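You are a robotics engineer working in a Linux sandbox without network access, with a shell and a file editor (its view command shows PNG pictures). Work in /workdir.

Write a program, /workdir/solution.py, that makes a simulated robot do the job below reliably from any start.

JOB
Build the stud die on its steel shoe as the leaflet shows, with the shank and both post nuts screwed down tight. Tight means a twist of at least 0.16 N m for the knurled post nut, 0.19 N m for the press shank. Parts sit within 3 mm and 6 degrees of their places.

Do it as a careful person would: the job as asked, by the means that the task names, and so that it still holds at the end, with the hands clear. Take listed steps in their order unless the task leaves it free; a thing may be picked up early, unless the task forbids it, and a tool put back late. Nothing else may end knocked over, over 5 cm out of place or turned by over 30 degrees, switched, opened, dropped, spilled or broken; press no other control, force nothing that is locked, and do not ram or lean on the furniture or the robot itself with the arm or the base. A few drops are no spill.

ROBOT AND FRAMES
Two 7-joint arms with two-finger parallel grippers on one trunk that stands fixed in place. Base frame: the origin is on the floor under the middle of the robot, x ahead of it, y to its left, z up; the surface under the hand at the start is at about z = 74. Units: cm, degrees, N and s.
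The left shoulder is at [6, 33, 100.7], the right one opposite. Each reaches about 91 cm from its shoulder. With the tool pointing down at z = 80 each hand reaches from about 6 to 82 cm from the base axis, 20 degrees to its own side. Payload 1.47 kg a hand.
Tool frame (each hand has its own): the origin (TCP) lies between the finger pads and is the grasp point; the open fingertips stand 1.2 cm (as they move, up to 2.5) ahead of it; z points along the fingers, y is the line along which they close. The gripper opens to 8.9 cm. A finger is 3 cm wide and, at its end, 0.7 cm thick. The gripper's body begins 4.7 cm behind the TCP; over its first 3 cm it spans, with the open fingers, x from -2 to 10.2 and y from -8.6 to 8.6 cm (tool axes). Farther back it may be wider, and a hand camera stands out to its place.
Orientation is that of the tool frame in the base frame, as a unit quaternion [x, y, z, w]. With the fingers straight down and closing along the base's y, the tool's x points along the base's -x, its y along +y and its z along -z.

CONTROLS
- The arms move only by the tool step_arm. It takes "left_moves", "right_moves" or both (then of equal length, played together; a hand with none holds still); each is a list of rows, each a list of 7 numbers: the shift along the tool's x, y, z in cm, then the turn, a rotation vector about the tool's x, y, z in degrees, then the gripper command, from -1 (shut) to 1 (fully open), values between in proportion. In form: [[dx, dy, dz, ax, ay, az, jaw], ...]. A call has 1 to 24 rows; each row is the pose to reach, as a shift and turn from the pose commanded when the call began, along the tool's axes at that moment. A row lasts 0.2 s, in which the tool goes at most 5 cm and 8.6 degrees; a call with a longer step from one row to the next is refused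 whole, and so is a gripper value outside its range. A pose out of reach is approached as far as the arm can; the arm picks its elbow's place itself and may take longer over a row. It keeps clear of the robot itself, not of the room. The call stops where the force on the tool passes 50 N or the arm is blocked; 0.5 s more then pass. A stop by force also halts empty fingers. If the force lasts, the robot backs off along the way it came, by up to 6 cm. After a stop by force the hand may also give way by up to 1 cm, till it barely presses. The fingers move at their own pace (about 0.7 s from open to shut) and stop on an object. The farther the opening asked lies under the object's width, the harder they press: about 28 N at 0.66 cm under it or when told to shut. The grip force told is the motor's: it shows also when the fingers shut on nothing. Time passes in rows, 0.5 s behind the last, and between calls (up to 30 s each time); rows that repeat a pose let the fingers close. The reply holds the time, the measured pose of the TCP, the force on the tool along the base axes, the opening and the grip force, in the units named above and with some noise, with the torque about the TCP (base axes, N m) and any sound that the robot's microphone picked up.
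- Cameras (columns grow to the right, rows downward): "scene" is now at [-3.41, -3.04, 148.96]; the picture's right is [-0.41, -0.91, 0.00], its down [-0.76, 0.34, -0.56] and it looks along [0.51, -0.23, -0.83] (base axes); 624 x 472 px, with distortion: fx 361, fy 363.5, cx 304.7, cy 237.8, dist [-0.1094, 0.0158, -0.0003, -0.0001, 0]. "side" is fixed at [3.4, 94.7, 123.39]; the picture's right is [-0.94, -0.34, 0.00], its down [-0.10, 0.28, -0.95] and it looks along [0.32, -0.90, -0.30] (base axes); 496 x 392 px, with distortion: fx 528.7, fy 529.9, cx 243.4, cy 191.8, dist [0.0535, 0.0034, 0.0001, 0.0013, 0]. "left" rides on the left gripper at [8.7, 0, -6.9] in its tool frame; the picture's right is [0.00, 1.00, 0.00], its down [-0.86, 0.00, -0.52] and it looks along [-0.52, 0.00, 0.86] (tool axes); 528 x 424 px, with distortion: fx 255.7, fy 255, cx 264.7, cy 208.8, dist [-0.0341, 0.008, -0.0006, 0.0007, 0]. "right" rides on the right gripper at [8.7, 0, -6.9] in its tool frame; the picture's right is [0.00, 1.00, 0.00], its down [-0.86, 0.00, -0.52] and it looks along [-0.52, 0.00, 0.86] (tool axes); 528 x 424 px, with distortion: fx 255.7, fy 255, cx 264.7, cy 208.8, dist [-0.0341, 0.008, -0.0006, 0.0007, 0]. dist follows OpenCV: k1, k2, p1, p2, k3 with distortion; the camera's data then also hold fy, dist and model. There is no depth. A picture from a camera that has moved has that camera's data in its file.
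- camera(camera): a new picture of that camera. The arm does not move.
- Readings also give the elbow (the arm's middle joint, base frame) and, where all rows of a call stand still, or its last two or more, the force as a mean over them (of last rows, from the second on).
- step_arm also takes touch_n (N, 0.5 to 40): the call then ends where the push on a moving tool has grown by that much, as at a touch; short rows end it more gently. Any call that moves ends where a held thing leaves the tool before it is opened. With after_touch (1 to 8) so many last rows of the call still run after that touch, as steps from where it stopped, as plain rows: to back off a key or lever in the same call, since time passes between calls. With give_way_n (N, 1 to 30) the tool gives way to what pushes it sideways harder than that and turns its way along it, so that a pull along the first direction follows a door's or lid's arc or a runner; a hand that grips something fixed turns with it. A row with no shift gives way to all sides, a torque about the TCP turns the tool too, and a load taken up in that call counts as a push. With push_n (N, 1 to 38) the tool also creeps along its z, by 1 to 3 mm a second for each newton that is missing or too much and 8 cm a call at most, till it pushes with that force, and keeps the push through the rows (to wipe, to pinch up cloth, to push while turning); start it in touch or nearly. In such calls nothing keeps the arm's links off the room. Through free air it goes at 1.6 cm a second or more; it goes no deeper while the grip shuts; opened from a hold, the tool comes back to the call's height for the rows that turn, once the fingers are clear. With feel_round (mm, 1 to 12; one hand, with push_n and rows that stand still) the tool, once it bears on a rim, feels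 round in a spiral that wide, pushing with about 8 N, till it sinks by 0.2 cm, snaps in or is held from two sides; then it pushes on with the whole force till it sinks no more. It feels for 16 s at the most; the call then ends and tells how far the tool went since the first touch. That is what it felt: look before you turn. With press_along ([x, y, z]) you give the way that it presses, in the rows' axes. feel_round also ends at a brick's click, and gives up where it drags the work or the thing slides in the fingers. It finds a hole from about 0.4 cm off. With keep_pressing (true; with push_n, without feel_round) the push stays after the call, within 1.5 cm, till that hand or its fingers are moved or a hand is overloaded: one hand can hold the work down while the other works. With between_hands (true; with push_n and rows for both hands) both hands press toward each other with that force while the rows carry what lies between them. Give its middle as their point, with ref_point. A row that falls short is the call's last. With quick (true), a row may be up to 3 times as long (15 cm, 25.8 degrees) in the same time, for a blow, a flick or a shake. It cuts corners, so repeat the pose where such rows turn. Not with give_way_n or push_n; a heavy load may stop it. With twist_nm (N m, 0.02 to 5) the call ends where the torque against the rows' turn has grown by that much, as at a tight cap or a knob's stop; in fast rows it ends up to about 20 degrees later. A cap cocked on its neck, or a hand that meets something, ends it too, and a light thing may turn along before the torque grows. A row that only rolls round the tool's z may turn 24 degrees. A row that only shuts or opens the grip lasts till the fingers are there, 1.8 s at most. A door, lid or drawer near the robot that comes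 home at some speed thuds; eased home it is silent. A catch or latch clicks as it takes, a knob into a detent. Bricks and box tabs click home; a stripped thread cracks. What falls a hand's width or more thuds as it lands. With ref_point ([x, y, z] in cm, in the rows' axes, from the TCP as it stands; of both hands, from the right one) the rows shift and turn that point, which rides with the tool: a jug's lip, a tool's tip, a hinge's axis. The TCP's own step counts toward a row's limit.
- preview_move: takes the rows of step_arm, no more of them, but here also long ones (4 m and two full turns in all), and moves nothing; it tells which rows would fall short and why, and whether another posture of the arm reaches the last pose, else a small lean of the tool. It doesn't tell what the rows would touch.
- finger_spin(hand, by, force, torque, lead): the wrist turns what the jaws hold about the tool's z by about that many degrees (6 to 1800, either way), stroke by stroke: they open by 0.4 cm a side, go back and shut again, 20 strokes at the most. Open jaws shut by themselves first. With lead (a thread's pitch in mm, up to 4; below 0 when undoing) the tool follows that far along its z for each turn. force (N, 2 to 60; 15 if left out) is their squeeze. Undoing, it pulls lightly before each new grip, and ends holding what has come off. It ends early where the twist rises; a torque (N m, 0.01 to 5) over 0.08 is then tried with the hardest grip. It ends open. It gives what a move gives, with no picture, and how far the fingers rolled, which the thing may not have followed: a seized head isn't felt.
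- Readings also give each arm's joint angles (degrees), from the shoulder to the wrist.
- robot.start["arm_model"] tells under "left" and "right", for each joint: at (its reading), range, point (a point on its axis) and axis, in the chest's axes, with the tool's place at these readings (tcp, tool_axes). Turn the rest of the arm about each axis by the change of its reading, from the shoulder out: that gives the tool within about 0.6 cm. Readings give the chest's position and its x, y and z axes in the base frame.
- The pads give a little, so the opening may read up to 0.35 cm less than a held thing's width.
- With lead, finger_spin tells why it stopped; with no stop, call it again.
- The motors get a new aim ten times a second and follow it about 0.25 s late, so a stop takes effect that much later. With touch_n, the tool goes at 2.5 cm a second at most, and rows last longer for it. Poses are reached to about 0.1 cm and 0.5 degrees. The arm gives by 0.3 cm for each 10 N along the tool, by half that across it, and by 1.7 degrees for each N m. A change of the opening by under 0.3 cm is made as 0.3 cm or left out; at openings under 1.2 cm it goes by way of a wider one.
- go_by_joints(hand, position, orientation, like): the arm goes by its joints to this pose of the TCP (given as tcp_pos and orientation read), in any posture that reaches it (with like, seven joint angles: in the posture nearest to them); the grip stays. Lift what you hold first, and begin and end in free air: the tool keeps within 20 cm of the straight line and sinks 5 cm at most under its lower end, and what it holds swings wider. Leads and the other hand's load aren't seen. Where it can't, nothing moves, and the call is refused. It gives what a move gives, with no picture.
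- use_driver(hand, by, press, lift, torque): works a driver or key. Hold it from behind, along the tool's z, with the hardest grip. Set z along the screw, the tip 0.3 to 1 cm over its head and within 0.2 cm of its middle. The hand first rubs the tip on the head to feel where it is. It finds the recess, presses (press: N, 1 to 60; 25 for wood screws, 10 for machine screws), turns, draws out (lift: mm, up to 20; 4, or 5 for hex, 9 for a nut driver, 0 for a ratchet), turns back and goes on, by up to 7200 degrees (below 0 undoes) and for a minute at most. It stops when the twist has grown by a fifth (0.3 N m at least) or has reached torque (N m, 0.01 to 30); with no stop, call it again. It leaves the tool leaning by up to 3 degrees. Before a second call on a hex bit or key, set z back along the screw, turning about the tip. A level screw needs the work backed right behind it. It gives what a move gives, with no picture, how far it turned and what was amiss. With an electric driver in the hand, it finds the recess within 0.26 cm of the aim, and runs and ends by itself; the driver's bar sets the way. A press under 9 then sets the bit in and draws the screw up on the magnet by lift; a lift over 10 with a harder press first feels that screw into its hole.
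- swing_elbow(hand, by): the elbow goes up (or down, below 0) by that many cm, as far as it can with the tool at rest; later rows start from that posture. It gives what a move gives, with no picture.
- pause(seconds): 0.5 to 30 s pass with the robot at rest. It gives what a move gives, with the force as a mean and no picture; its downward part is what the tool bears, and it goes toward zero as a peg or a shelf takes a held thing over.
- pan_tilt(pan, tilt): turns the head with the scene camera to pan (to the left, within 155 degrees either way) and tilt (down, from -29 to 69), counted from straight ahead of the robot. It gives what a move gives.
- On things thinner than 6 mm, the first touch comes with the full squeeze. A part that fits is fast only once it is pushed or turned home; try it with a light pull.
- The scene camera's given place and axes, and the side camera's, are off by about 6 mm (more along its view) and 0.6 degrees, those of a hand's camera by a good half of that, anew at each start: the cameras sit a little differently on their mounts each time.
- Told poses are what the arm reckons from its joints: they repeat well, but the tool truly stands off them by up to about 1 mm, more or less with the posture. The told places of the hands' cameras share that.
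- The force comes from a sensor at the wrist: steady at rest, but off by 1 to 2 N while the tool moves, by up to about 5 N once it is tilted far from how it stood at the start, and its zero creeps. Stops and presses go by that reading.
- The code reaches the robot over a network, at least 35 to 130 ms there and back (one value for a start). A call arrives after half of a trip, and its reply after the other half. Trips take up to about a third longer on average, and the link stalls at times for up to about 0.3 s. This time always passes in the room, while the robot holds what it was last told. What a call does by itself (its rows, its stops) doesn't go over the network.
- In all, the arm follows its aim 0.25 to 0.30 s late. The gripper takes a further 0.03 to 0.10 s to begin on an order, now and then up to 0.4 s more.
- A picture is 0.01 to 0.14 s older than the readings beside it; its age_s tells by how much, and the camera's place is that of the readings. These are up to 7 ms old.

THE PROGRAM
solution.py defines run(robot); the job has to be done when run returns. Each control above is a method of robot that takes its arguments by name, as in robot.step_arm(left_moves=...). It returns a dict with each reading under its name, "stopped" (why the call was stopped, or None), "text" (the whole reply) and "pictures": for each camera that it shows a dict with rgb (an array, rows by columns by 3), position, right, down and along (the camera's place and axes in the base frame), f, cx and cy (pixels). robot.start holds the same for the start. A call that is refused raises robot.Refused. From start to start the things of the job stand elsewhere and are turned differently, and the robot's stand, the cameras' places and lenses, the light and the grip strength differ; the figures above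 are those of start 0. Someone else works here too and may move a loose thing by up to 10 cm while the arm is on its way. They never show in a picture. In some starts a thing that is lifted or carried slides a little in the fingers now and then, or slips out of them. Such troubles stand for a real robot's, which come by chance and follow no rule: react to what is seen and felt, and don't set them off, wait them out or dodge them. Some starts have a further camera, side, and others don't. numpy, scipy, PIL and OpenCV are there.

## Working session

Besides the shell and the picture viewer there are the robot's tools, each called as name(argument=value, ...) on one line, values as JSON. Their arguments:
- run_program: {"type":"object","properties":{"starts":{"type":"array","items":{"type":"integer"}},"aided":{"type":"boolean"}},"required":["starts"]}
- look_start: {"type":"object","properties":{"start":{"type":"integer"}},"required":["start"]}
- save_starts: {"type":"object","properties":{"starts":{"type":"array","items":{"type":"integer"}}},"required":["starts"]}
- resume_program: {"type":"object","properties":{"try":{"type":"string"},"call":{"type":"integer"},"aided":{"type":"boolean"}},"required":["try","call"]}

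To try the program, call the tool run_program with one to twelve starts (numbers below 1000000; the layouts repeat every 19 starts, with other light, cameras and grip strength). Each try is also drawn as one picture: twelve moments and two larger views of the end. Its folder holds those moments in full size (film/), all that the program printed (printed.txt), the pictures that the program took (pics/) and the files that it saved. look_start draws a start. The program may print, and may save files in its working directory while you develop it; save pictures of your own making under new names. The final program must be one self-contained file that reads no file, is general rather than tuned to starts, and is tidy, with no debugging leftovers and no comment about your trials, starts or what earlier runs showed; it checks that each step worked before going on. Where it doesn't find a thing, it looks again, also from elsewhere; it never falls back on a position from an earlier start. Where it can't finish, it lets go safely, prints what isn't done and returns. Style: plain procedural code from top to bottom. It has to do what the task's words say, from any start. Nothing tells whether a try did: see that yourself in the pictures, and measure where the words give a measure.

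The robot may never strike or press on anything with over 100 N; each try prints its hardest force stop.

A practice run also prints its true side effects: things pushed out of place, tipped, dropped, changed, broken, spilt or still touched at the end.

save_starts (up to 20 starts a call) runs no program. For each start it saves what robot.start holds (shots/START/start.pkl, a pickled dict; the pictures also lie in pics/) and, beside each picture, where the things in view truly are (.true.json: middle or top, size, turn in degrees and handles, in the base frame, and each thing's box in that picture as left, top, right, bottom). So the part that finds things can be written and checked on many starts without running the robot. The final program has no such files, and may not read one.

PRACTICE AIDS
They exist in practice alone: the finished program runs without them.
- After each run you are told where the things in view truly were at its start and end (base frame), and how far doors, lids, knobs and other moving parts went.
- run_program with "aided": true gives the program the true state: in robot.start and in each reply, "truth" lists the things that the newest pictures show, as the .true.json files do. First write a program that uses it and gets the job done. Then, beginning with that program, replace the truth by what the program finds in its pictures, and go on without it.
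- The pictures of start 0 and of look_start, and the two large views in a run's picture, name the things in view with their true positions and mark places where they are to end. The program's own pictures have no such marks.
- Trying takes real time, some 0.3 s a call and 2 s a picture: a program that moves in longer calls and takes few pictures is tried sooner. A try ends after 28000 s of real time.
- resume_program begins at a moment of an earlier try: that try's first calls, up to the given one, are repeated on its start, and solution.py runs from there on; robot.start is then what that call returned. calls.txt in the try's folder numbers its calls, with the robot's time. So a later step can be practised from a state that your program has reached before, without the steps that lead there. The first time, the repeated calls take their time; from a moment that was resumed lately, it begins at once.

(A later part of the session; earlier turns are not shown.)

```bash
cd /workdir; cat src/e_handle.py
```

```text
# ---------------------------------------------------------------- planning

HOVER = 7.0
TILTS = (0, 10, 20, 30)
ODD_TILTS = (-30, -15, 45)
STANDING_UP_TILT = 50
SCREWED = ("shank", "post nut")


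def grip_on(part, tilt, shift=0.0, sense=1):
    """How a tool with this tilt takes a part, with the pads' middle shifted along the tool's yaw.

    A lying part has its top toward the yaw (sense 1) or away from it (-1). In the result, offset is
    the part's foot in the tool frame, and lean is the tool's tilt at which the part is upright.
    """
    shape, axes = SHAPES[part.kind], tool_axes(0, tilt)
    corner = 1.6 * abs(np.sin(np.radians(tilt)))
    if part.lying:
        tips = np.array([sense * 0.55 * shape.height + shift, 0, corner + max(0.2 - shape.width / 2, -1.0)])
    else:
        tips = np.array([shift, 0, max(shape.height - shape.depth, 0.2 + corner)])
    return Record(part=part, tilt=tilt, shift=shift, sense=sense, lean=tilt - 90 * sense * part.lying, twist=0.0,
                  offset=np.array([0, 0, fingertip(shape.width)]) - axes.T @ tips)


def foot_of(part):
    """The middle of the face that a part stands on, or would stand on."""
    if not part.lying:
        return part.position
    shape = SHAPES[part.kind]
    return part.position + shape.width / 2 * UP - shape.height / 2 * heading(part.yaw)


def best_yaw(job, maps, hand, foot, offset, tilt, yaws, opening, headroom):
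    """The cheapest (cost, yaw) at which the hand can have a part's foot here and headroom above."""
    points, best = gripper_points(opening), (np.inf, 0.0)
    for yaw in yaws:
        axes = tool_axes(yaw, tilt)
        position = foot - axes @ offset
        turn = abs(wrist_turn(hand, position, yaw))
        if turn < 150 and all(reaches(hand, position + lift * UP, yaw, tilt) for lift in (0, headroom)):
            best = min(best, (crowding(job, maps, points, position, axes) + 0.6 * (turn / 150) ** 2, float(yaw)))
    return best


def yaws_for(shape, yaw):
    return np.arange(0, 360, 10.0) if shape.round else (yaw, yaw + 180.0)


def ways_with(job, part, grips):
    """The ways of picking a part up with any of these grips, by either hand, cheapest first."""
    maps, shape, ways = obstacles(job, part), SHAPES[part.kind], []
    for hand in HANDS:
        for grip in grips:
            yaws = (part.yaw + 90 * (1 - grip.sense),) if part.lying else yaws_for(shape, part.yaw)
            for gap, squeeze_cost in ((1.3, 0.0), (0.7, 1.0)):
                cost, yaw = best_yaw(job, maps, hand, foot_of(part), grip.offset, grip.tilt, yaws, shape.width + gap, HOVER)
                cost += squeeze_cost + 0.08 * abs(grip.tilt) + abs(grip.shift) + 0.6 * (hand == "left")
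                if cost < np.inf:
                    ways.append(Record(cost=cost, hand=hand, yaw=yaw, gap=gap, grip=grip))
    return sorted(ways, key=lambda way: way.cost)


def ways_to_take(job, part):
    """The ways of picking a part up as it stands or lies; awkward grips are tried where it is hemmed in."""
    senses = (1, -1) if part.lying else (1,)
    ways = ways_with(job, part, [grip_on(part, tilt, 0.0, sense) for tilt in TILTS for sense in senses])
    if not ways or ways[0].cost > 3.0:
        shifts = (0.0, 0.9, -0.9) if SHAPES[part.kind].round else (0.0, 1.5, -1.5, 3.0, -3.0)
        ways = ways_with(job, part, [grip_on(part, tilt, shift, sense)
                                     for tilt in TILTS + ODD_TILTS for shift in shifts for sense in senses])
    return ways


def base_of(job, seat, hand):
    """The thing that a seat belongs to, as this hand reckons its place."""
    if seat.base in SHAPES:
        return next(other.part for other in job.seats if other.kind == seat.base)
    return job.shoe_for[hand]


def lowest_foot(seat, grip):
    """How low the part's foot can be taken before the fingers, or the palm on a post, would touch."""
    shape, axes = SHAPES[seat.kind], tool_axes(0, grip.lean)
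    tcp_above_foot = -(axes @ grip.offset)[2]
    tips_above_foot = tcp_above_foot + axes[2, 2] * fingertip(shape.width) - 1.6 * abs(axes[2, 0])
    floor = TABLE + {"punch": 10.8, "headed dowel": 12.8}.get(seat.kind, 2.5)
    lowest = max(seat.foot, floor + 0.12 - tips_above_foot)
    return max(lowest, TABLE + POST_TOP - 4.15 - tcp_above_foot) if seat.base == "posts" else lowest


def way_to_seat(job, seat, hand, grip):
    """The cheapest (cost, yaw) for putting a part that is held like this on its seat."""
    shape, base = SHAPES[seat.kind], base_of(job, seat, hand)
    if grip.lean not in TILTS or seat.kind in SCREWED and (grip.lean or grip.shift):
        return np.inf, 0.0
    foot = own_point(base, seat.along, seat.across, lowest_foot(seat, grip))
    return best_yaw(job, obstacles(job, grip.part), hand, foot, grip.offset, grip.lean, yaws_for(shape, base.yaw),
                    shape.width + 0.7, seat.mouth + 2.0 - foot[2])


def free_spots(job, part, near):
    """Places on the table with room round them, the best first."""
    clear = (obstacles(job, part)[-1] < TABLE + 0.1).astype(np.uint8)
    room = cv2.distanceTransform(clear, cv2.DIST_L2, 5) * MAP_CELL - shape_of(part).length / 2
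    rows, columns = (10 * index for index in np.nonzero(((room > 2.5) & job.tabletop)[::10, ::10]))
    spots = np.column_stack([job.corner + MAP_CELL * np.column_stack([columns, rows]), np.full(len(rows), TABLE)])
    costs = np.linalg.norm(spots - at_height(near, TABLE), axis=1) - 5 * np.minimum(room[rows, columns], 6.0)
    return [spot for spot in spots[np.argsort(costs)] if 30 < distance(spot, SHOULDER["right"]) < 63]


def way_to_table(job, hand, grip, lying):
    """Where a part that is held like this can be stood, or laid, so that the right hand can go on with it.

    Gives the part as it would be there and the tool's yaw and tilt, or None.
    """
    part, shape = grip.part, SHAPES[grip.part.kind]
    maps, opening = obstacles(job, part), shape.width + 1.3
    tilt = grip.lean + 90 * grip.sense * lying
    for spot in free_spots(job, part, (part.position + job.shoe.position) / 2)[:200]:
        for turn in (0, 30, -30, 60, -60, 90, -90, 120, -120):
            yaw = bearing(hand, spot) - 180.0 - turn
            put = Record(kind=part.kind, position=spot, yaw=yaw + 90 * (1 - grip.sense), lying=lying)
            later = grip_on(put, STANDING_UP_TILT * lying)
            if (best_yaw(job, maps, hand, foot_of(put), grip.offset, tilt, [yaw], opening, HOVER)[0] < 0.5 and
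                    best_yaw(job, maps, "right", foot_of(put), later.offset, later.tilt,
                             [put.yaw] if lying else yaws_for(shape, yaw), opening, HOVER)[0] < 0.5):
                return put, yaw, tilt
    return None


# ---------------------------------------------------------------- handling

def load_points(job, hand):
    """Points on the gripper and on what it holds, in the tool frame."""
    points, grip = gripper_points(max(opening_of(job, hand), job.opening[hand])), job.held
    if grip is None:
        return points
    shape = SHAPES[grip.part.kind]
    load = box_points((-shape.length / 2, shape.length / 2), (-shape.width / 2, shape.width / 2), (-1.0, shape.height), 0.8)
    return np.vstack([points, load @ tool_axes(0, grip.lean) + grip.offset])


def travel(job, hand, position, yaw, tilt):
    """Takes the tool over everything in the way, no higher than is needed."""
    maps = [np.maximum(obstacles(job, job.held and job.held.part)[0], TABLE + 4.8)]
    points = load_points(job, hand)
    start, goal = stance(job, hand), (np.array(position, float), wrist_turn(hand, position, yaw), tilt)
    for z in [*np.arange(min(start[0][2], goal[0][2]) + 0.5, HIGH + 3, 1.5), HIGH + 3]:
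        above = [(within_reach(hand, at_height(place, max(z, place[2])), turn, lean)[0], turn, lean)
                 for place, turn, lean in (start, goal)]
        if all(crowding(job, maps, points, place - 0.4 * UP, axes) == 0 for place, axes in straight_line(hand, *above, 1.5)):
            break
    corners = [start, *above, goal]
    poses = []
    for first, second in zip(corners, corners[1:]):
        line = straight_line(hand, first, second, 4.0)
        if np.linalg.norm(second[0] - first[0]) > 0.01 or first[1:] != second[1:]:
            poses += line + line[-1:]
    if follow(job, hand, poses + poses[-1:]):
        raise Trouble("the %s arm was stopped on its way: %s" % (hand, job.reading["stopped"]))


def lower(job, hand, position, yaw, tilt, force, stride=0.2):
    """Lowers the tool to a position, or until it touches something; tells whether it did."""
    goal = np.array(position, float), wrist_turn(hand, position, yaw), tilt
    poses = straight_line(hand, stance(job, hand), goal, stride)
    return follow(job, hand, poses + poses[-1:], touch_n=force)


def set_jaws(job, hand, opening):
    job.opening[hand] = opening
    follow(job, hand, [job.aim[hand]] * 3)


def lift(job, hand, by):
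    position, axes = job.aim[hand]
    glide(job, hand, position + by * UP, *attitude(axes), 2.0)


def holds(job, hand):
    return job.held is not None and -0.45 < opening_of(job, hand) - SHAPES[job.held.part.kind].width < 0.25


def check_held(job, hand):
    if not holds(job, hand):
        raise Trouble("the %s is not in the fingers" % job.held.part.kind)


def measure(views, thing, edges, spread, reaches=(3, 2, 1.5)):
    """Refines a standing thing's place and yaw by its edges; gives the share of them that is seen."""
    def model(numbers, view):
        return placed(edges, at_height(numbers, thing.position[2]), turned([0, 0, numbers[2]])), None

    numbers, support = fit_edges(views, model, [*thing.position[:2], thing.yaw], [spread, spread, 6 * spread], reaches)
    if support > 0.35:
        thing.position, thing.yaw = at_height(numbers, thing.position[2]), numbers[2]
    return support


def sight(view, part, span):
    """Looks for a part within span of where it should be; gives the find with its score."""
    shape = shape_of(part)
    yaws = (0.0,) if shape.round else part.yaw + np.arange(-12, 12.1, 1.5)
    found = search([view], shape, part.position, span, 0.06, yaws, part.position[2])[0]
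    found.support = 1.0 if part.lying else measure([view], found, shape.edges, 0.1)
    return found


def face_shade(view, centre, first, second):
    """How much darker than its rim the middle of a round end face is; first and second lie in the face."""
    shades = []
    for radii in ((0.1, 0.2, 0.3), (0.75, 0.85, 0.95)):
        circle = np.vstack([ring(0, 0, 0, radius, 24) for radius in radii])
        pixels = project(view, centre + circle[:, :1] * first + circle[:, 1:2] * second)
        shades.append(np.median(cv2.remap(view.layers, pixels[None].astype(np.float32), None, cv2.INTER_LINEAR)[..., :3].mean(2)))
    return shades[1] - shades[0]


def read_ends(job, part):
    """Looks at one end of a lying part and turns its yaw so that it points from its foot to its top."""
    ways = ways_to_take(job, part)
    if not ways:
        raise Trouble("there is no way to the %s" % part.kind)
    way = min(ways, key=lambda way: way.cost + 0.1 * way.grip.tilt)
    view = approach(job, way, 3.5)
    part.yaw += 90 * (1 - way.grip.sense)
    shade = face_shade(view, foot_of(part), heading(part.yaw + 90), UP)
    view.tag = "end", Record(**vars(part))  # DEV
    print("  end shade", round(shade, 2))  # DEV
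    part.yaw, part.read = part.yaw + 180.0 * (shade < 0.3), True


def approach(job, way, height):
    """Brings the open fingers to a height over their grip, and corrects the part's place by a picture."""
    hand, grip, part = way.hand, way.grip, way.grip.part
    call_on(job, hand)
    job.opening[hand] = SHAPES[part.kind].width + way.gap
    travel(job, hand, foot_of(part) - tool_axes(way.yaw, grip.tilt) @ grip.offset + height * UP, way.yaw, grip.tilt)
    view = look(job, hand)
    found = sight(view, part, 1.6 if shape_of(part).round else 3.0)
    print("  sight", part.kind, hand, grip.tilt, grip.shift, round(way.yaw), round(way.cost, 1), round(found.score, 2), round(found.support, 2), np.round(found.position - part.position, 2)[:2], round(found.yaw - part.yaw, 1))  # DEV
    view.tag = "sight", Record(**vars(part)), found  # DEV
    if found.score < 0.45 or distance(found.position, part.position) > 0.9:
        raise Trouble("the %s is not where it was" % part.kind)
    if not shape_of(part).round:
        way.yaw += found.yaw - part.yaw
    part.position, part.yaw = found.position, found.yaw
    return view


def take(job, way):
    """Looks at a part from close by, grips it and lifts it."""
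    hand, grip, part = way.hand, way.grip, way.grip.part
    approach(job, way, HOVER)
    axes = tool_axes(way.yaw, grip.tilt)
    position = foot_of(part) - axes @ grip.offset
    glide(job, hand, position + 4.5 * UP, way.yaw, grip.tilt, 2.5)
    if lower(job, hand, position, way.yaw, grip.tilt, 4.0, 0.45) and tcp(job, hand)[2] > position[2] + 0.25:
        lift(job, hand, 3.0)
        raise Trouble("the fingers met something beside the %s" % part.kind)
    print("  down", np.round(axes.T @ (tcp(job, hand) - position), 2), job.reading["stopped"])  # DEV
    grip.offset = axes.T @ (foot_of(part) - tcp(job, hand)) * [1, 0, 1]
    set_jaws(job, hand, 0.0)
    print("  grip", opening_of(job, hand), np.round(grip.offset, 2), job.reading[hand + "_ft_force"], job.reading[hand + "_joint angles"])  # DEV
    job.held = grip
    check_held(job, hand)
    lift(job, hand, 3.0)
    check_held(job, hand)


def measure_held(job, view):
    """Corrects the grip by how the held part is seen to sit in the fingers."""
    grip = job.held
    shape = SHAPES[grip.part.kind]

    def model(numbers, _):
        axes = view.axes @ tool_axes(0, grip.lean).T @ turned([0, numbers[3], numbers[4]])
        return placed(np.vstack([shape.edges, shape.foot]), view.position + view.axes @ numbers[:3], axes), None

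    spread = [0.15, 0.03, 0.03, 1.0, 1e-3] if shape.round else [0.15, 0.04, 0.03, 0.3, 0.3]
    numbers, support = fit_edges([view], model, [*grip.offset, 0, 0], spread, (5, 3, 2, 1.5))
    print("  held", np.round(numbers[:3] - grip.offset, 2), np.round(numbers[3:], 2), round(support, 2))  # DEV
    view.tag = "held", grip.part.kind, model(numbers, 0)[0], model(np.array([*grip.offset, 0, 0]), 0)[0]  # DEV
    if support > 0.4:
        grip.offset, grip.twist = numbers[:3], numbers[4]


def let_go(job, hand, gap=0.7):
    set_jaws(job, hand, SHAPES[job.held.part.kind].width + gap)
    job.held = None


def put_on_table(job, hand, put, yaw, tilt):
    """Stands or lays the held part on a free spot."""
    grip = job.held
    position = foot_of(put) - tool_axes(yaw, tilt) @ grip.offset
    travel(job, hand, position + 2.5 * UP, yaw, tilt)
    check_held(job, hand)
    touched = lower(job, hand, position - 0.6 * UP, yaw, tilt, 2.5)
    print("  stood", touched, np.round(tcp(job, hand) - position, 2))  # DEV
    let_go(job, hand, 1.3)
    vars(grip.part).update(vars(put))
    lift(job, hand, HOVER)


def force_on(job, hand):
    """The force on the tool at rest."""
    follow(job, hand, [job.aim[hand]] * 3, touch_n=40)
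    return np.array(job.reading[hand + "_mean force"])


def ease_in(job, hand, home, lowest, yaw):
    """Lowers the held part, yielding to the chamfers that it meets; gives how far over home it got.

    home is the tool's position with the part at home, and lowest how far over that the tool has to stay.
    """
    lean, unloaded, height = job.held.lean, force_on(job, hand), np.inf
    for force in (3.0, 5.0, 6.0, 7.0, 8.0, 8.0, 8.0):
        lower(job, hand, home + (lowest if lowest > 0 else -0.3) * UP, yaw, lean, force, 0.12 if height > 2.0 else 0.25)
        before, height = height, tcp(job, hand)[2] - home[2]
        if height < lowest + 0.15 or job.held.part.kind in SCREWED:
            print("  in", round(height, 2), np.round(tcp(job, hand) - home, 2)[:2])  # DEV
            break
        push = force_on(job, hand) - unloaded
        sideways = np.linalg.norm(push[:2])
        print("  lower", round(height, 2), np.round(tcp(job, hand) - home, 2)[:2], np.round(push, 1))  # DEV
        if before - height < 0.04 and sideways < 0.8:
            break
        if sideways > 0.4:
            home = home + at_height(0.07 * push / sideways, 0)
            follow(job, hand, [(at_height(home, job.aim[hand][0][2]), job.aim[hand][1])] * 2, touch_n=10)
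    return height


def feel_home(job, hand, seat, base, yaw):
    """Puts the held part into or onto its seat; where it lands beside it, it is measured anew and tried nearby."""
    grip = job.held
    foot = own_point(base, seat.along, seat.across, seat.foot)
    mouth, lowest = seat.mouth - seat.foot, lowest_foot(seat, grip) - seat.foot
    for ahead, aside in ((0, 0), (0.2, 0), (-0.2, 0), (0, 0.2), (0, -0.2), (0.4, 0), (-0.4, 0), (0.6, 0), (-0.6, 0)):
        home = foot + ahead * heading(yaw) + aside * heading(yaw + 90) - tool_axes(yaw, grip.lean) @ grip.offset
        glide(job, hand, home + (mouth + 0.5) * UP, yaw, grip.lean, 1.5)
        check_held(job, hand)
        height = ease_in(job, hand, home, lowest, yaw)
        if seat.kind in SCREWED or height < lowest + 0.3:
            return
        lift(job, hand, mouth + 1.5 - height)
        measure_held(job, look(job, hand))
    raise Trouble("the %s does not go home" % seat.kind)


def screw_down(job, hand, seat):
    for _ in range(7):
        job.reading = job.robot.finger_spin(hand=hand, by=1080, force=15, torque=0.3, lead=1.5)
        print("  spin", job.reading["stopped"], job.reading["fingers rolled"], tcp(job, hand), job.reading[hand + "_ft_force"])  # DEV
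        if job.reading["stopped"]:
            break
    job.opening[hand], job.aim[hand] = opening_of(job, hand), read_pose(job, hand)
    job.held = None


def is_home(job, hand, seat, part):
    """Whether a part is seen at its seat; where it is not, the hand looks from other sides too."""
    for turn in (None, 0, 90, -90):
        if turn is not None:
            travel(job, hand, *within_reach(hand, at_height(part.position, TABLE + 23.0), turn, 0), 0)
        view = look(job, hand)
        found = sight(view, part, 0.8)
        view.tag = "check", Record(**vars(part)), found  # DEV
        print("  check", round(found.score, 2), round(found.support, 2), np.round((found.position - part.position) @ view.axes, 2)[:2], round(found.yaw - part.yaw, 1))  # DEV
        if found.score > 0.42 and distance(found.position, part.position) < 0.3:
            if not shape_of(part).round:
                part.position, part.yaw = found.position, found.yaw
            return True
    return False


def fit_part(job, hand, seat, yaw):
    """Carries the held part to its seat, puts it home and looks whether it is there."""
    grip, base, shape = job.held, base_of(job, seat, hand), SHAPES[seat.kind]
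    hover = own_point(base, seat.along, seat.across, seat.mouth + 2.0)
    travel(job, hand, hover - tool_axes(yaw, grip.lean) @ grip.offset, yaw, grip.lean)
    check_held(job, hand)
    view = look(job, hand)
    measure_held(job, view)
    part = Record(kind=seat.kind, lying=False, position=own_point(base, seat.along, seat.across, seat.foot), yaw=base.yaw)
    if seat.base != "posts":
        load = box_points((-shape.length / 2, shape.length / 2), (-shape.width / 2, shape.width / 2), (0, shape.height), 30)
        blank_out(view, (load @ tool_axes(0, grip.lean) + grip.offset) @ view.axes.T + view.position)
        base = Record(position=base.position, yaw=base.yaw)
        support = measure([view], base, SHAPES[seat.base].edges if seat.base in SHAPES else POCKETS, 0.04)
        print("  base", np.round((base.position - base_of(job, seat, hand).position) @ view.axes, 2)[:2], round(base.yaw - part.yaw, 2), round(support, 2))  # DEV
    if not shape.round:
        yaw += wrap(2 * (base.yaw - yaw - grip.twist)) / 2
    feel_home(job, hand, seat, base, yaw)
    if seat.kind in SCREWED:
        screw_down(job, hand, seat)
    else:
        let_go(job, hand)
    lift(job, hand, max(6.0, TABLE + POST_TOP + 3.0 - tcp(job, hand)[2] if seat.base == "posts" else 0))
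    job.parts.remove(grip.part)
    if not is_home(job, hand, seat, part):
        raise Trouble("the %s is not at its seat" % seat.kind)
    seat.part = part


def best_direct_way(job, seat, ways):
    """Of the ways to take a part, the cheapest that also gets it to its seat: (cost, way, yaw at the seat)."""
    options, endings = [(np.inf, None, 0.0)], {}
    for way in ways:
        key = way.hand, way.grip.tilt, way.grip.shift
        if key not in endings and way.cost < min(option[0] for option in options):
            endings[key] = way_to_seat(job, seat, way.hand, way.grip)
            options.append((way.cost + endings[key][0], way, endings[key][1]))
    return min(options, key=lambda option: option[0])


def move_on_table(job, ways, lying):
    """Moves a part to a free spot by the first of these ways that allows it; tells whether one did."""
    for way in ways[:6]:
        place = way_to_table(job, way.hand, way.grip, lying)
        if place:
            take(job, way)
            put_on_table(job, way.hand, *place)
            return True
    return False


def advance(job, seat):
    """Makes one move toward filling a seat: a part goes home, or is put where it can be taken better."""
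    parts = sorted((part for part in job.parts if part.kind == seat.kind), key=lambda part: part.lying)
    if not parts:
        raise Trouble("no %s was found" % seat.kind)
    if parts[0].lying:
        part = parts[0]
        if not part.read:
            read_ends(job, part)
        upright_ways = [way for way in ways_with(job, part, [grip_on(part, STANDING_UP_TILT)]) if way.cost < 6.0]
        if move_on_table(job, upright_ways, False) or move_on_table(job, ways_to_take(job, part), True):
            return
    else:
        ways = sorted((way for part in parts if not part.lying for way in ways_to_take(job, part)), key=lambda way: way.cost)
        cost, way, yaw = best_direct_way(job, seat, ways)
        if cost < np.inf:
            take(job, way)
            fit_part(job, way.hand, seat, yaw)
            return
        if move_on_table(job, ways, False):
            return
    raise Trouble("there is no way to take the %s" % seat.kind)


def free_hand(job):
    """Puts what the working hand still holds on the table, and takes the hand up."""
    hand = job.working
    if holds(job, hand):
        lift(job, hand, 3.0)
        place = way_to_table(job, hand, job.held, job.held.part.lying)
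        if place:
            put_on_table(job, hand, *place)
    job.held = None
    lift(job, hand, 4.0)
    rise(job, hand, HIGH)


def fill(job, seat):
    """Fills a seat; after any trouble the hand is freed and the table is surveyed anew."""
    for _ in range(8):
        try:
            advance(job, seat)
        except Trouble as trouble:
            print("%s; looking again" % trouble)
            print("TROUBLE at call", len(job.robot.log) - 1, job.reading["time"], tcp(job, job.working), opening_of(job, job.working))  # DEV
            free_hand(job)
            survey(job, [view for hand in sorted(HANDS, key=lambda hand: hand != job.working) for view in sweep(job, hand)])
        if seat.part:
            return
    raise Trouble("the %s could not be fitted" % seat.kind)


def run(robot):
    job = Record(robot=robot, reading=robot.start, working="right", held=None, seats=leaflet_steps(), parts=[], shoe_for={},
                 opening={hand: OPEN for hand in HANDS}, mount={hand: np.zeros(6) for hand in HANDS},
                 wood={hand: np.log([0.7, 0.5, 0.3]) for hand in HANDS})
    job.aim = {hand: read_pose(job, hand) for hand in HANDS}
    globals()["JOB"] = job  # DEV
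    np.set_printoptions(suppress=True, linewidth=200)  # DEV
    job.shoe = find_shoe(job)
    views = []
    for hand in HANDS:
        calibrate(job, hand)
        views += sweep(job, hand)
    job.shoe = job.shoe_for["right"]
    job.corner = job.shoe.position[:2] - (55, 75)
    find_leaflet(job, views)
    survey(job, views)
    chart_room(job, views)
    del views
    if "HOOK" in globals(): return HOOK(job)  # DEV
    for seat in job.seats:
        print(seat.kind, job.reading["time"], "call", len(robot.log) - 1)  # DEV
        fill(job, seat)
    park(job, job.working)
    print("DONE")  # DEV
```

```bash
cd /workdir; cat rec.py rp.py dv.py ed.py build.sh; ls runs | tail -30
```

```text
import pickle, cv2, numpy as np, traceback
CODE=open('/workdir/die.py').read()
def pack(r):
    r=dict(r); r['pictures']={k:{**p,'rgb':cv2.imencode('.png',p['rgb'])[1]} for k,p in (r.get('pictures') or {}).items()}; return r
def unpack(r):
    r=dict(r); r['pictures']={k:{**p,'rgb':cv2.imdecode(p['rgb'],1)} for k,p in r['pictures'].items()}; return r
class Refused(Exception): pass
class End(BaseException): pass
class Tape:
    """records calls to a live robot; first replays `old` (a log) for `upto` calls"""
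    def __init__(s,robot=None,old=None,upto=None):
        s.robot=robot; s.old=pickle.load(open(old,'rb')) if old else None
        s.upto=0 if not old else (len(s.old)-1 if upto is None else upto)
        s.log=[s.old[0]] if old else [('start',{},pack(robot.start))]
        s.start=unpack(s.log[0][2]); s.Refused=robot.Refused if robot else Refused
    def __getattr__(s,name):
        def call(**kw):
            n=len(s.log)
            if n<=s.upto:
                nm,k,r=s.old[n]
                if nm!=name: raise End(f'replay diverged at call {n}: {nm} vs {name}')
                s.log.append(s.old[n])
                if isinstance(r,str): raise s.Refused(r)
                return unpack(r)
            if s.robot is None: raise End('end of tape')
            try: r=getattr(s.robot,name)(**kw)
            except s.Refused as e: s.log.append((name,kw,str(e))); raise
            s.log.append((name,kw,pack(r))); return r
        return call
def play(robot,fn,old=None,upto=None):
    t=Tape(robot,old,upto)
    import contextlib
    f=open('out.txt','w',buffering=1)
    try:
        with contextlib.redirect_stdout(f): fn(t)
    except Exception: traceback.print_exc(file=f)
    finally: f.close(); print(' / '.join(l.strip()[:90] for l in open('out.txt') if 'looking again' in l or l.startswith(('DONE','die.','Not done')) or 'Error' in l or 'Refused' in l)[:500]); pickle.dump(t.log,open('log.pkl','wb')); open('code.txt','w').write(CODE); pass
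"""replay a run offline with the code that ran it (or current die.py)"""
import sys,rec,io,contextlib,importlib.util,glob,numpy as np
def replay(run,quiet=True,code=None):
    d=glob.glob(f'runs/{run}*')[0]
    import die
    if not code:
        import types; die=types.ModuleType('old'); exec(open(d+'/code.txt').read(),die.__dict__)
    die.VIEWS=[]
    with contextlib.redirect_stdout(io.StringIO() if quiet else sys.stdout):
        try: die.run(rec.Tape(None,d+'/log.pkl'))
        except (rec.End,Exception) as e: err=repr(e)
        else: err=None
    print('replay',run,err); return die.JOB,die.VIEWS
import pickle,numpy as np,cv2
from die import *
np.set_printoptions(suppress=True,linewidth=200,precision=3)
def J(s): return pickle.load(open(f'tmp/job{s}.pkl','rb'))
def show(view,edges=None,box=None,S=3,mount=None,centre=None,half=60):
    im=(np.clip(view.image*1.25,0,1)**0.65*255).astype(np.uint8)[:,:,::-1]
    if centre is not None:
        u=project(view,np.array([centre],float))[0].astype(int); box=(u[0]-half,u[1]-half,u[0]+half,u[1]+half)
    x0,y0,x1,y1=box or (0,0,528,424)
    im=cv2.warpAffine(np.ascontiguousarray(im),np.array([[S,0,(.5-x0)*S-.5],[0,S,(.5-y0)*S-.5]]),(int((x1-x0)*S),int((y1-y0)*S)),flags=cv2.INTER_CUBIC)
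    if edges is not None:
        for u in project(view,edges[:,:3],mount):
            if np.abs(u).max()<3000: cv2.circle(im,tuple(np.round((u-[x0,y0]+.5)*S-.5).astype(int).tolist()),1,(0,255,0),-1)
    return im
def tile(ims,cols,out='tmp/m.png',labels=None):
    h=max(i.shape[0] for i in ims); w=max(i.shape[1] for i in ims); M=np.zeros(((len(ims)+cols-1)//cols*h,cols*w,3),np.uint8)
    for k,i in enumerate(ims):
        M[k//cols*h:k//cols*h+i.shape[0],k%cols*w:k%cols*w+i.shape[1]]=i
        if labels: cv2.putText(M,str(labels[k]),(k%cols*w+3,k//cols*h+12),0,0.42,(0,255,255),1)
    cv2.imwrite(out,M)
def sub(f,a,b):
    f='/workdir/src/'+f+'.py'; s=open(f).read(); assert s.count(a)==1,(f,a,s.count(a)); open(f,'w').write(s.replace(a,b))
def fn(f,name,text):
    """replace top-level def name (up to next top-level thing)"""
    import re
    f='/workdir/src/'+f+'.py'; s=open(f).read(); i=s.index('def '+name+'(')
    m=re.search(r'\n\n\n(?=\S)',s[i:]); k=i+m.start() if m else len(s.rstrip('\n'))
    open(f,'w').write(s[:i]+text.strip('\n')+s[k:] if text.strip() else s[:i]+s[k:].lstrip('\n'))
cd /workdir && cat src/[a-z]_*.py > die.py
011_start24
011_start25
011_start26
011_start27
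012_start29
012_start31
012_start32
012_start33
012_start34
012_start35
012_start36
012_start37
013_start19
014_start0
015_start0
016_start0
017_start11
018_start0
019_start39
019_start40
019_start41
019_start42
019_start43
019_start44
019_start45
019_start46
019_start47
019_start48
019_start52
019_start53
```

```bash
cd /workdir; cat runs/019_start46/out.txt | cut -c1-170; ls runs/019_start46; cat runs/019_start40/out.txt
```

```text
cal right [ -0.14   0.03  -0.23   0.16  -0.29  -0.37  45.11 -30.    73.93   0.02  -0.06  90.07] 0.88
cal left [  0.02   0.23  -0.17  -0.14  -0.06  -0.11  45.07 -29.96  73.9    0.12  -0.04  90.1 ] 0.94
plate [92] plate [84] spring [90, 82, 54] pilot [94, 42] nut [97, 97, 72] collar [88, 86, 43] anvil [95, 87, 57] shank [65, 33] dowel [93, 90, 27] pin [93, 92, 92, 91, 49
anvil 76.7 call 44
  sight anvil right 10 0.0 200 0.8 0.89 0.82 [-0.12  0.26] -0.0
  down [0.03 0.02 0.01] None
  grip 2.32 [-0.31 -0.    4.09] [-0.3, -0.1, 0.1] [7.9, 35.9, 46.1, 116.1, -50.8, 39.0, 67.1]
  held [-0.05 -0.   -0.  ] [0.3 0. ] 0.81
  base [-0.   -0.03] 0.35 0.67
  lower 1.0 [0.   0.01] [-0.4  0.2 -0.2]
  in -0.02 [0.04 0.08]
  check 0.74 0.61 [ 0.07 -0.07] -90.1
anvil 120.8 call 61
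  sight anvil right 10 0.0 260 0.9 0.69 0.73 [-0.07  0.01] -0.0
  down [ 0.01 -0.02  0.01] None
  grip 2.36 [-0.29  0.    4.09] [0.1, 0.0, -0.2] [-0.2, -22.9, 24.9, 175.0, 42.7, 26.7, -95.2]
  held [ 0.   -0.01 -0.  ] [-0.22 -0.  ] 0.53
  base [-0.07  0.01] -0.06 0.9
  lower 1.01 [ 0.02 -0.  ] [-0.2 -0.1 -0. ]
  in 0.02 [0.02 0.04]
  check 0.92 0.69 [0.03 0.02] -90.1
bronze pilot 149.1 call 78
  sight bronze pilot right 0 0.0 220 0.0 0.63 0.79 [-0.12  0.15] 0.0
  down [0.01 0.03 0.01] None
  grip 4.28 [-0.01 -0.    3.98] [-0.3, 0.2, -0.2] [-79.4, -32.7, 123.6, 125.5, 41.6, 43.0, -24.1]
  held [ 0.04  0.   -0.01] [0.68 0.  ] 0.9
  base [-0.01 -0.1 ] 0.02 0.71
  in 0.03 [0.03 0.06]
  check 0.76 0.87 [ 0.   -0.06] -90.1
nest pin 176.0 call 92
  sight nest pin right 20 0.0 210 2.4 0.92 0.59 [-0.03  0.12] -0.0
  down [-0.03  0.08  0.05] None
  grip 1.2 [-0.76 -0.    4.63] [0.0, 0.0, -0.4] [-100.9, -20.1, 142.3, 138.0, 48.8, 9.5, -31.8]
  held [-0.02  0.01 -0.  ] [ 0.62 -0.  ] 0.81
  base [-0.06 -0.04] 0.04 0.69
  in 0.07 [0.03 0.04]
  check 0.77 0.55 [-0.13  0.04] -90.1
nest pin 202.4 call 106
  sight nest pin right 0 0.0 190 0.8 0.88 0.77 [-0.07  0.06] 0.0
  down [ 0.02 -0.    0.01] None
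  grip 1.16 [-0.02  0.    4.81] [-0.1, -0.3, -0.3] [-93.3, -37.6, 127.0, 114.3, 40.4, 48.6, 0.6]
  held [ 0.14 -0.03 -0.  ] [ 0.54 -0.  ] 0.4
  base [-0.06 -0.02] 0.06 0.49
  lower 0.33 [0.07 0.06] [ 0.3  0.5 -0.2]
  in 0.0 [0.04 0.03]
  check 0.73 0.59 [-0.12  0.  ] -90.1
nest pin 231.5 call 123
  sight nest pin right 20 0.0 210 2.4 0.93 0.64 [-0.06  0.07] -0.0
  down [0.05 0.01 0.01] None
  grip 1.2 [-0.84 -0.    4.68] [0.0, -0.2, 0.0] [-90.8, -30.1, 137.3, 127.4, 48.7, 15.6, -21.8]
  held [ 0.07 -0.03  0.  ] [ 0.84 -0.  ] 0.77
  base [-0.06 -0.06] -0.02 0.7
  lower 0.99 [0.06 0.  ] [-0.5 -0.1  0.2]
  in 0.03 [0.11 0.02]
  check 0.7 0.64 [-0.19 -0.01] -90.1
nest pin 261.0 call 140
  sight nest pin right 0 0.0 180 0.1 0.85 0.68 [-0.02  0.06] -0.0
  down [-0.04 -0.01 -0.01] None
  grip 1.2 [0.04 0.   4.83] [0.4, -0.3, 0.4] [-94.3, -45.1, 130.2, 100.6, 41.6, 54.5, 18.5]
  held [-0.01 -0.01 -0.01] [ 1.23 -0.  ] 0.56
  base [-0.06 -0.13] 0.15 0.64
  in 0.03 [0.05 0.01]
  check 0.79 0.73 [-0.07 -0.11] -90.1
stop collar 288.2 call 154
  sight stop collar right 0 0.0 210 0.0 0.86 0.72 [0.03 0.22] 0.0
  down [-0.02 -0.04 -0.02] None
  grip 3.0 [0.02 0.   3.72] [-0.1, 0.2, 0.1] [-72.6, 5.6, 105.5, 156.3, -12.5, 25.7, 14.2]
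  held [-0.08 -0.    0.  ] [0.78 0.  ] 0.53
  lower 9.93 [-0.01  0.05] [-0.5  0.1 -0.3]
  in 4.1 [-0.    0.05]
  check 0.58 0.43 [ 0.04 -0.04] -90.1
stop collar 327.4 call 173
  sight stop collar right 0 0.0 210 0.0 0.87 0.7 [-0.1   0.13] 0.0
  down [0.   0.02 0.02] None
  grip 3.0 [-0.   -0.    3.68] [0.2, -0.4, -0.1] [-13.0, 51.7, 47.2, 90.4, -43.2, 57.5, 17.4]
  held [-0.05  0.    0.  ] [ 0.22 -0.  ] 0.62
  lower 10.62 [-0.02  0.01] [-0.6  0.4  0.3]
  in 4.18 [0.03 0.01]
  check 0.59 0.55 [-0.01  0.02] -90.1
die spring 366.1 call 192
  sight die spring right 0 0.0 140 0.0 0.92 0.95 [-0.13  0.13] 0.0
  down [-0.01 -0.01 -0.  ] None
  grip 3.16 [0.01 0.   5.19] [-0.1, -0.3, -0.1] [-81.9, -10.9, 47.1, 159.3, 16.6, 29.1, -9.8]
  held [-0.02 -0.01  0.  ] [-0.16  0.  ] 0.72
  lower 7.78 [-0.02  0.04] [-1.   0.9  0.1]
  in 0.16 [-0.04 -0.01]
  check 0.49 0.42 [-0.02  0.  ] -90.1
die spring 407.5 call 211
  sight die spring right 0 0.0 140 0.0 0.91 0.9 [0.05 0.08] 0.0
  down [-0.02  0.03  0.01] None
  grip 3.0 [ 0.02 -0.    5.18] [-0.2, -0.3, 0.2] [-139.9, -46.0, 124.3, 104.8, 46.2, 55.2, 3.8]
  held [-0.13 -0.01  0.01] [-0.44  0.  ] 0.58
  lower 5.67 [-0.05  0.02] [-0.3 -0.   0. ]
  in 0.17 [-0.06  0.07]
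  check 0.55 0.58 [0.05 0.01] -90.1
punch plate 448.0 call 229
  sight punch plate right 0 0.0 99 2.6 0.84 0.84 [-0.08 -0.05] -1.1
  down [-0.06 -0.07 -0.05] None
  grip 5.4 [0.06 0.   2.53] [-1.8, 0.1, 1.3] [-73.6, -18.0, 74.0, 163.9, 40.9, 27.2, 44.2]
  held [ 0.02 -0.   -0.02] [-0.19  0.11] 0.63
  lower 3.73 [-0.01 -0.01] [-0.6  0.7  0.4]
  in 0.02 [-0.05  0.01]
  check 0.71 0.65 [ 0.03 -0.03] 0.2
punch 487.0 call 248
  sight punch right 0 0.0 270 0.1 0.87 0.86 [-0.13  0.14] 0.0
  down [-0.01 -0.05  0.08] None
  grip 2.2 [0.01 0.   6.5 ] [-0.4, -0.3, 0.3] [12.4, 42.1, 37.0, 92.9, -29.5, 55.1, -30.6]
  held [0.08 0.01 0.02] [-0.98  0.  ] 0.62
  base [-0.05  0.02] -0.1 0.7
  lower 2.78 [0.01 0.03] [-1.   1.2 -0.7]
  in 0.11 [0.06 0.02]
  check 0.86 0.86 [-0.04  0.04] -90.3
punch 520.0 call 265
  sight punch right 0 0.0 260 0.0 0.72 0.68 [-0.15  0.13] 0.0
  down [-0.03  0.01  0.01] None
  grip 2.16 [ 0.03 -0.    6.57] [0.0, -0.2, 0.3] [9.1, 36.6, 34.8, 100.5, -25.7, 51.1, -25.0]
  held [0.03 0.01 0.01] [ 0.2 -0. ] 0.87
  base [ 0.05 -0.01] -0.16 0.7
  in 0.03 [-0.   -0.01]
  check 0.87 0.79 [ 0.1  -0.02] -90.3
keeper plate 552.7 call 281
  sight keeper plate right 0 0.0 162 0.0 0.86 0.78 [-0.04  0.13] 0.5
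  down [-0.06  0.01 -0.02] None
  grip 4.4 [ 0.06 -0.    2.59] [0.2, -0.7, -0.1] [-37.9, 20.2, -2.3, 128.1, 1.9, 31.7, -24.1]
  held [-0.1   0.02  0.03] [-0.01  0.18] 0.57
  base [ 0.03 -0.02] 0.06 0.35
  in 0.01 [ 0.06 -0.01]
  check 0.83 0.64 [0.   0.07] 0.1
headed dowel 579.8 call 295
  sight headed dowel right 0 0.0 270 0.1 0.95 0.96 [-0.01  0.11] -0.0
  down [-0.    0.05  0.04] None
  grip 1.6 [ 0.   -0.    5.69] [0.1, -0.5, 0.1] [13.0, 30.7, 24.9, 107.7, -17.8, 45.4, -42.6]
  held [ 0.04 -0.03  0.01] [0.01 0.  ] 0.82
  base [-0.05 -0.01] 0.01 0.86
  in 0.0 [-0.03  0.03]
  check 0.83 0.54 [ 0.11 -0.04] -90.3
headed dowel 607.7 call 310
  sight headed dowel right 0 0.0 210 0.0 0.91 0.58 [0.03 0.13] -0.0
  down [0.04 0.09 0.01] None
  grip 1.6 [-0.04 -0.    5.72] [-0.1, -0.7, 0.5] [11.7, 26.5, 21.5, 113.2, -13.8, 42.9, 11.5]
  held [ 0.01 -0.03 -0.  ] [0.4 0. ] 0.91
  base [0.07 0.02] -0.04 0.7
  in 0.01 [-0.06 -0.04]
  check 0.95 1.0 [0.07 0.09] -90.3
shank 636.8 call 325
  sight shank right 0 0.0 200 0.1 0.5 1.0 [-0.06 -0.12] 0.0
  end shade 0.72
  sight shank right 50 0.0 200 4.1 0.8 1.0 [0.   0.18] 1.5
  down [0.04 0.04 0.03] None
  grip 2.48 [ 1.26 -0.    4.38] [-0.3, -0.1, -0.5] [-15.6, 15.4, -38.8, 149.3, 91.7, 56.8, -155.3]
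  stood True [-0.05  0.04 -0.16]
  sight shank right 0 0.0 150 0.0 0.81 0.69 [-0.06  0.04] 207.8
  down [ 0.04 -0.05  0.02] None
  grip 2.48 [-0.04  0.    5.05] [-0.1, -0.5, 0.1] [-28.8, 3.8, 1.1, 146.4, -0.6, 29.8, 2.7]
  held [ 0.02 -0.   -0.01] [ 0.23 -0.  ] 0.7
  base [-0.02  0.03] -0.16 0.44
  in 1.03 [ 0.02 -0.  ]
  spin None 1060.0 [ 45.07 -29.97  92.31] [0.1, -0.9, 0.0]
  spin None 900.0 [ 45.03 -29.88  92.02] [0.1, -1.2, -0.1]
  spin the twist at the wrist rose to the torque asked for 186.0 [ 44.92 -29.94  91.87] [-0.3, -0.8, 0.0]
  check 0.66 0.45 [-0.01  0.05] -90.3
post nut 831.5 call 353
  sight post nut right 0 0.0 160 0.0 0.94 1.0 [-0.07  0.11] 0.0
  down [ 0.03 -0.04 -0.02] None
  grip 2.64 [-0.03  0.    2.73] [0.2, -1.1, 0.0] [-52.2, 22.5, 32.8, 129.5, -22.2, 33.3, 17.3]
  held [-0.01 -0.01 -0.02] [ 0.61 -0.  ] 0.51
  in 1.1 [-0.08  0.06]
  spin None 1080.0 [ 45.02 -21.15  90.68] [0.2, -0.9, -0.2]
  spin None 920.0 [ 45.03 -21.13  90.31] [0.6, -1.0, -0.1]
  spin the twist at the wrist rose to the torque asked for 152.0 [ 45.04 -21.12  90.16] [0.5, -0.8, 0.1]
  check 0.83 0.89 [-0.13  0.05] -90.1
post nut 1005.2 call 369
  sight post nut right 0 0.0 150 0.0 0.95 1.0 [-0.04  0.16] 0.0
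  down [ 0.02 -0.06 -0.  ] None
  grip 2.68 [-0.02  0.    2.71] [0.4, -0.8, -0.2] [-43.3, 39.4, 29.7, 102.0, -26.0, 45.9, 29.3]
  held [-0.05 -0.01 -0.01] [ 0.18 -0.  ] 0.62
  in 1.14 [0.03 0.05]
  spin None 1080.0 [ 45.03 -38.75  90.7 ] [0.1, -0.7, -0.1]
  spin None 920.0 [ 45.01 -38.79  90.4 ] [0.3, -0.9, 0.2]
  spin the twist at the wrist rose to the torque asked for 153.0 [ 45.05 -38.75  90.33] [0.1, -0.9, -0.5]
  check 0.67 0.65 [-0.09  0.02] -90.1
DONE
calls.txt
code.txt
film
film.png
log.pkl
out.txt
pics
printed.txt
solution.py
cal right [ -0.18  -0.13   0.19   0.01   0.04  -0.28  55.01 -29.91  73.9    0.14  -0.05  90.13] 0.89
cal left [  0.38   0.01  -0.59   0.12  -0.04  -0.26  54.97 -30.02  73.81   0.19   0.14  89.88] 0.75
cal left [  0.39   0.01  -0.58   0.11  -0.08  -0.25  54.97 -30.03  73.88  -0.08   0.12  89.93] 0.68
Traceback (most recent call last):
  File "/workdir/rec.py", line 35, in play
    with contextlib.redirect_stdout(f): fn(t)
                                        ~~^^^
  File "/workdir/die.py", line 1188, in run
    calibrate(job, hand)
    ~~~~~~~~~^^^^^^^^^^^
  File "/workdir/die.py", line 637, in calibrate
    raise Trouble("the %s camera could not be calibrated" % hand)
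die.Trouble: the left camera could not be calibrated
```

```bash
cd /workdir; for s in 39 41; do echo == $s; awk '/^punch plate [0-9]/,/^punch [0-9]/' runs/019_start$s/out.txt | cut -c1-170; done
```

```text
== 39
punch plate 468.0 call 233
  sight punch plate right 0 0.0 276 0.1 0.82 0.77 [ 0.02 -0.02] -0.8
  down [-0.02 -0.06  0.03] None
  grip 5.41 [0.02 0.   2.45] [-0.7, 0.6, 0.3] [-44.3, -3.5, 68.9, 159.6, 8.6, 22.1, -78.7]
  held [0.07 0.   0.01] [-0.14 -0.01] 0.63
  lower 0.49 [ 0.02 -0.04] [-0.3  0.1  0.8]
  lower 0.49 [ 0.02 -0.03] [-0.  -0.   0.9]
  held [0.23 0.05 0.11] [ 0.85 -0.18] 0.35
  lower 4.38 [ 0.02 -0.03] [-0.1  0.8  0.8]
  lower 4.01 [0.01 0.07] [-0.4  2.2  0.1]
  lower 0.46 [0.01 0.04] [0.  0.2 0.7]
  lower 0.46 [0.01 0.03] [-0.1  0.3  0.8]
  held [0.24 0.05 0.11] [ 0.7  -0.06] 0.36
  lower 4.13 [ 0.02 -0.09] [-0.3 -2.1  0.2]
  lower 2.55 [-0.   -0.07] [-0.2 -0.3 -0.3]
  lower 1.22 [-0.01 -0.07] [-0.1 -0.5 -0.2]
  lower 0.47 [ 0.02 -0.06] [-0.2  0.1  0.8]
  lower 0.47 [ 0.02 -0.06] [-0.3  0.2  0.6]
  held [0.22 0.04 0.12] [ 0.84 -0.22] 0.35
  lower 4.35 [-0.03 -0.04] [-0.3  0.1  0.6]
  lower 4.11 [-0.12 -0.04] [-3.   0.2  1.3]
  lower 4.05 [-0.09 -0.03] [-2.9  0.4  0.4]
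  lower 0.5 [-0.05 -0.04] [-2.6  0.4  1.5]
  lower 0.5 [ 0.01 -0.05] [-0.1 -0.   1. ]
  held [0.25 0.01 0.11] [ 0.87 -0.43] 0.32
  lower 4.13 [ 0.06 -0.01] [ 2.2 -0.1  0.4]
  lower 0.48 [0.05 0.  ] [0.2 0.2 0.8]
  lower 0.48 [0.05 0.  ] [0.5 0.2 0.7]
  held [0.26 0.03 0.11] [0.79 0.15] 0.38
  lower 5.22 [-0.01 -0.04] [0.  0.8 0.5]
  lower 4.47 [ 0.04 -0.02] [-0.1  0.   1.1]
  lower 4.47 [ 0.04 -0.03] [0.1 0.  0.8]
  held [ 0.27 -0.03  0.11] [ 0.84 -0.19] 0.36
  lower 4.42 [ 0.07 -0.06] [ 0.  -1.5  1.3]
  lower 4.37 [ 0.05 -0.07] [-0.2 -0.4  0.5]
  lower 4.31 [ 0.03 -0.08] [-0.1 -1.1  0.3]
  lower 0.5 [ 0.02 -0.14] [-0.  -2.1 -0.7]
  lower 0.49 [ 0.03 -0.08] [-0.2 -0.1  0.7]
  held [ 0.27 -0.02  0.11] [ 0.99 -0.29] 0.38
  lower 5.47 [-0.01 -0.06] [ 0.   0.1 -0.9]
  lower 5.47 [ 0.03 -0.04] [ 0.1  0.1 -0.9]
  held [0.25 0.03 0.11] [ 1.08 -0.06] 0.31
  lower 5.35 [ 0.05 -0.04] [ 0.  -0.8  0.6]
  lower 5.31 [ 0.05 -0.06] [-0.   0.3 -0.3]
  lower 5.31 [ 0.03 -0.05] [ 0.   0.2 -0.6]
  held [ 0.27 -0.02  0.11] [ 1.05 -0.28] 0.35
the punch plate does not go home; looking again
TROUBLE at call 360 665.9 [ 50.06 -19.49  92.41] 5.41
  stood True [0.12 0.04 0.5 ]
plate [91] plate [86] nut [95, 95, 71] shank [61, 33] dowel [96, 93, 32] punch [79, 79, 45] 
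  sight punch plate right 0 0.0 231 0.0 0.86 0.74 [-0.07  0.01] 1.6
  down [ 0.06  0.   -0.03] None
  grip 5.41 [-0.06 -0.    2.51] [0.1, 0.5, 0.0] [-79.2, -32.4, 131.4, 124.2, 38.8, 39.9, -27.4]
  held [-0.02 -0.01  0.04] [ 0.26 -0.05] 0.62
  lower 3.07 [-0.02  0.  ] [-0.4  0.4 -0.1]
  in 0.05 [ 0.03 -0.03]
  check 0.75 0.64 [-0.11 -0.05] 0.2
punch 746.9 call 403
== 41
punch plate 458.7 call 228
  sight punch plate right 0 0.0 282 0.1 0.79 0.65 [-0.    0.08] -0.0
  down [-0.05  0.04 -0.04] None
  grip 5.4 [ 0.05 -0.    2.52] [0.6, 0.5, 0.7] [-92.5, -22.3, 127.5, 138.1, 34.0, 32.6, -94.6]
  held [-0.03  0.11  0.  ] [-0.14  0.75] 0.27
  lower 0.69 [ 0.   -0.03] [0.2 0.2 0.8]
  lower 0.69 [-0.01 -0.03] [0.1 0.2 0.8]
  held [-0.03  0.1   0.01] [0.06 0.68] 0.26
  lower 4.45 [-0.02  0.05] [-0.3  2.5  0.7]
  lower 3.0 [0.01 0.07] [ 2.6  3.9 -0.9]
  lower 0.68 [0.03 0.05] [-0.4  0.1  1.1]
  lower 0.67 [0.03 0.06] [-0.1  0.2  0.9]
  held [-0.03  0.11  0.01] [-0.05  0.74] 0.23
  lower 4.38 [ 0.07 -0.06] [-0.1 -1.7  0.1]
  lower 3.23 [ 0.05 -0.08] [-0.1 -2.2 -0.3]
  lower 0.7 [ 0.03 -0.04] [-0.  0.  1.]
  lower 0.7 [ 0.05 -0.04] [-0.2 -0.   0.8]
  held [-0.03  0.11  0.01] [-0.07  0.74] 0.25
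  lower 4.5 [-0.05 -0.05] [ 0.  -0.1 -0.1]
  lower 4.39 [-0.04 -0.01] [-3.8 -1.2  1.6]
  lower 4.29 [-0.04  0.  ] [-1.7  0.3  0.7]
  lower 0.7 [-0.02  0.02] [-0.3 -0.2  1.2]
  lower 0.7 [-0.01  0.02] [-0.3 -0.2  1. ]
  held [-0.03  0.1  -0.  ] [0.11 0.75] 0.26
  lower 4.27 [ 0.15 -0.01] [ 2.4 -0.1  0.3]
  lower 2.57 [0.11 0.  ] [ 2.9 -0.4 -0.3]
  lower 0.68 [ 0.05 -0.02] [ 0.3 -0.1  1. ]
  lower 0.68 [ 0.06 -0.01] [-0.2 -0.4  1.1]
  held [-0.03  0.11  0.01] [-0.    0.76] 0.25
  lower 4.7 [0.08 0.05] [-0.2 -1.7  1.1]
  lower 4.7 [0.04 0.11] [0.7 0.4 1. ]
  held [-0.03  0.11  0.01] [-0.02  0.79] 0.22
  lower 4.69 [ 0.05 -0.04] [-0.1  0.1  1. ]
  lower 4.69 [ 0.07 -0.04] [-0.1  0.2  1.1]
  held [-0.03  0.1   0.01] [0.   0.75] 0.24
  lower 5.56 [0.03 0.1 ] [-0.1 -0.2 -0.7]
  lower 5.61 [-0.01  0.02] [ 0.1 -0.7 -1.2]
  held [-0.02  0.09  0.02] [0.01 0.67] 0.26
  lower 5.55 [ 0.04 -0.1 ] [ 0.6  1.4 -1.4]
  lower 5.67 [-0.02 -0.12] [-0.2 -0.5  0.2]
  held [-0.03  0.1   0.01] [-0.09  0.71] 0.24
the punch plate does not go home; looking again
TROUBLE at call 338 626.2 [ 54.99 -19.41  92.35] 5.4
  stood True [0.06 0.02 0.7 ]
plate [94] plate [84] nut [97, 96, 64] shank [61, 32] dowel [96, 90, 30] punch [80, 79, 46] 
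  sight punch plate right 0 0.0 228 0.0 0.8 0.73 [0.13 0.06] 0.0
  down [ 0.01 -0.   -0.  ] None
  grip 5.4 [-0.01  0.    2.48] [0.7, 0.2, 1.0] [3.3, 36.9, 47.0, 116.9, -39.8, 43.4, 27.0]
  held [-0.01 -0.01 -0.  ] [-0.51  0.02] 0.58
  in 0.01 [ 0.04 -0.02]
  check 0.7 0.59 [-0.03  0.07] -0.1
punch 701.8 call 378
```

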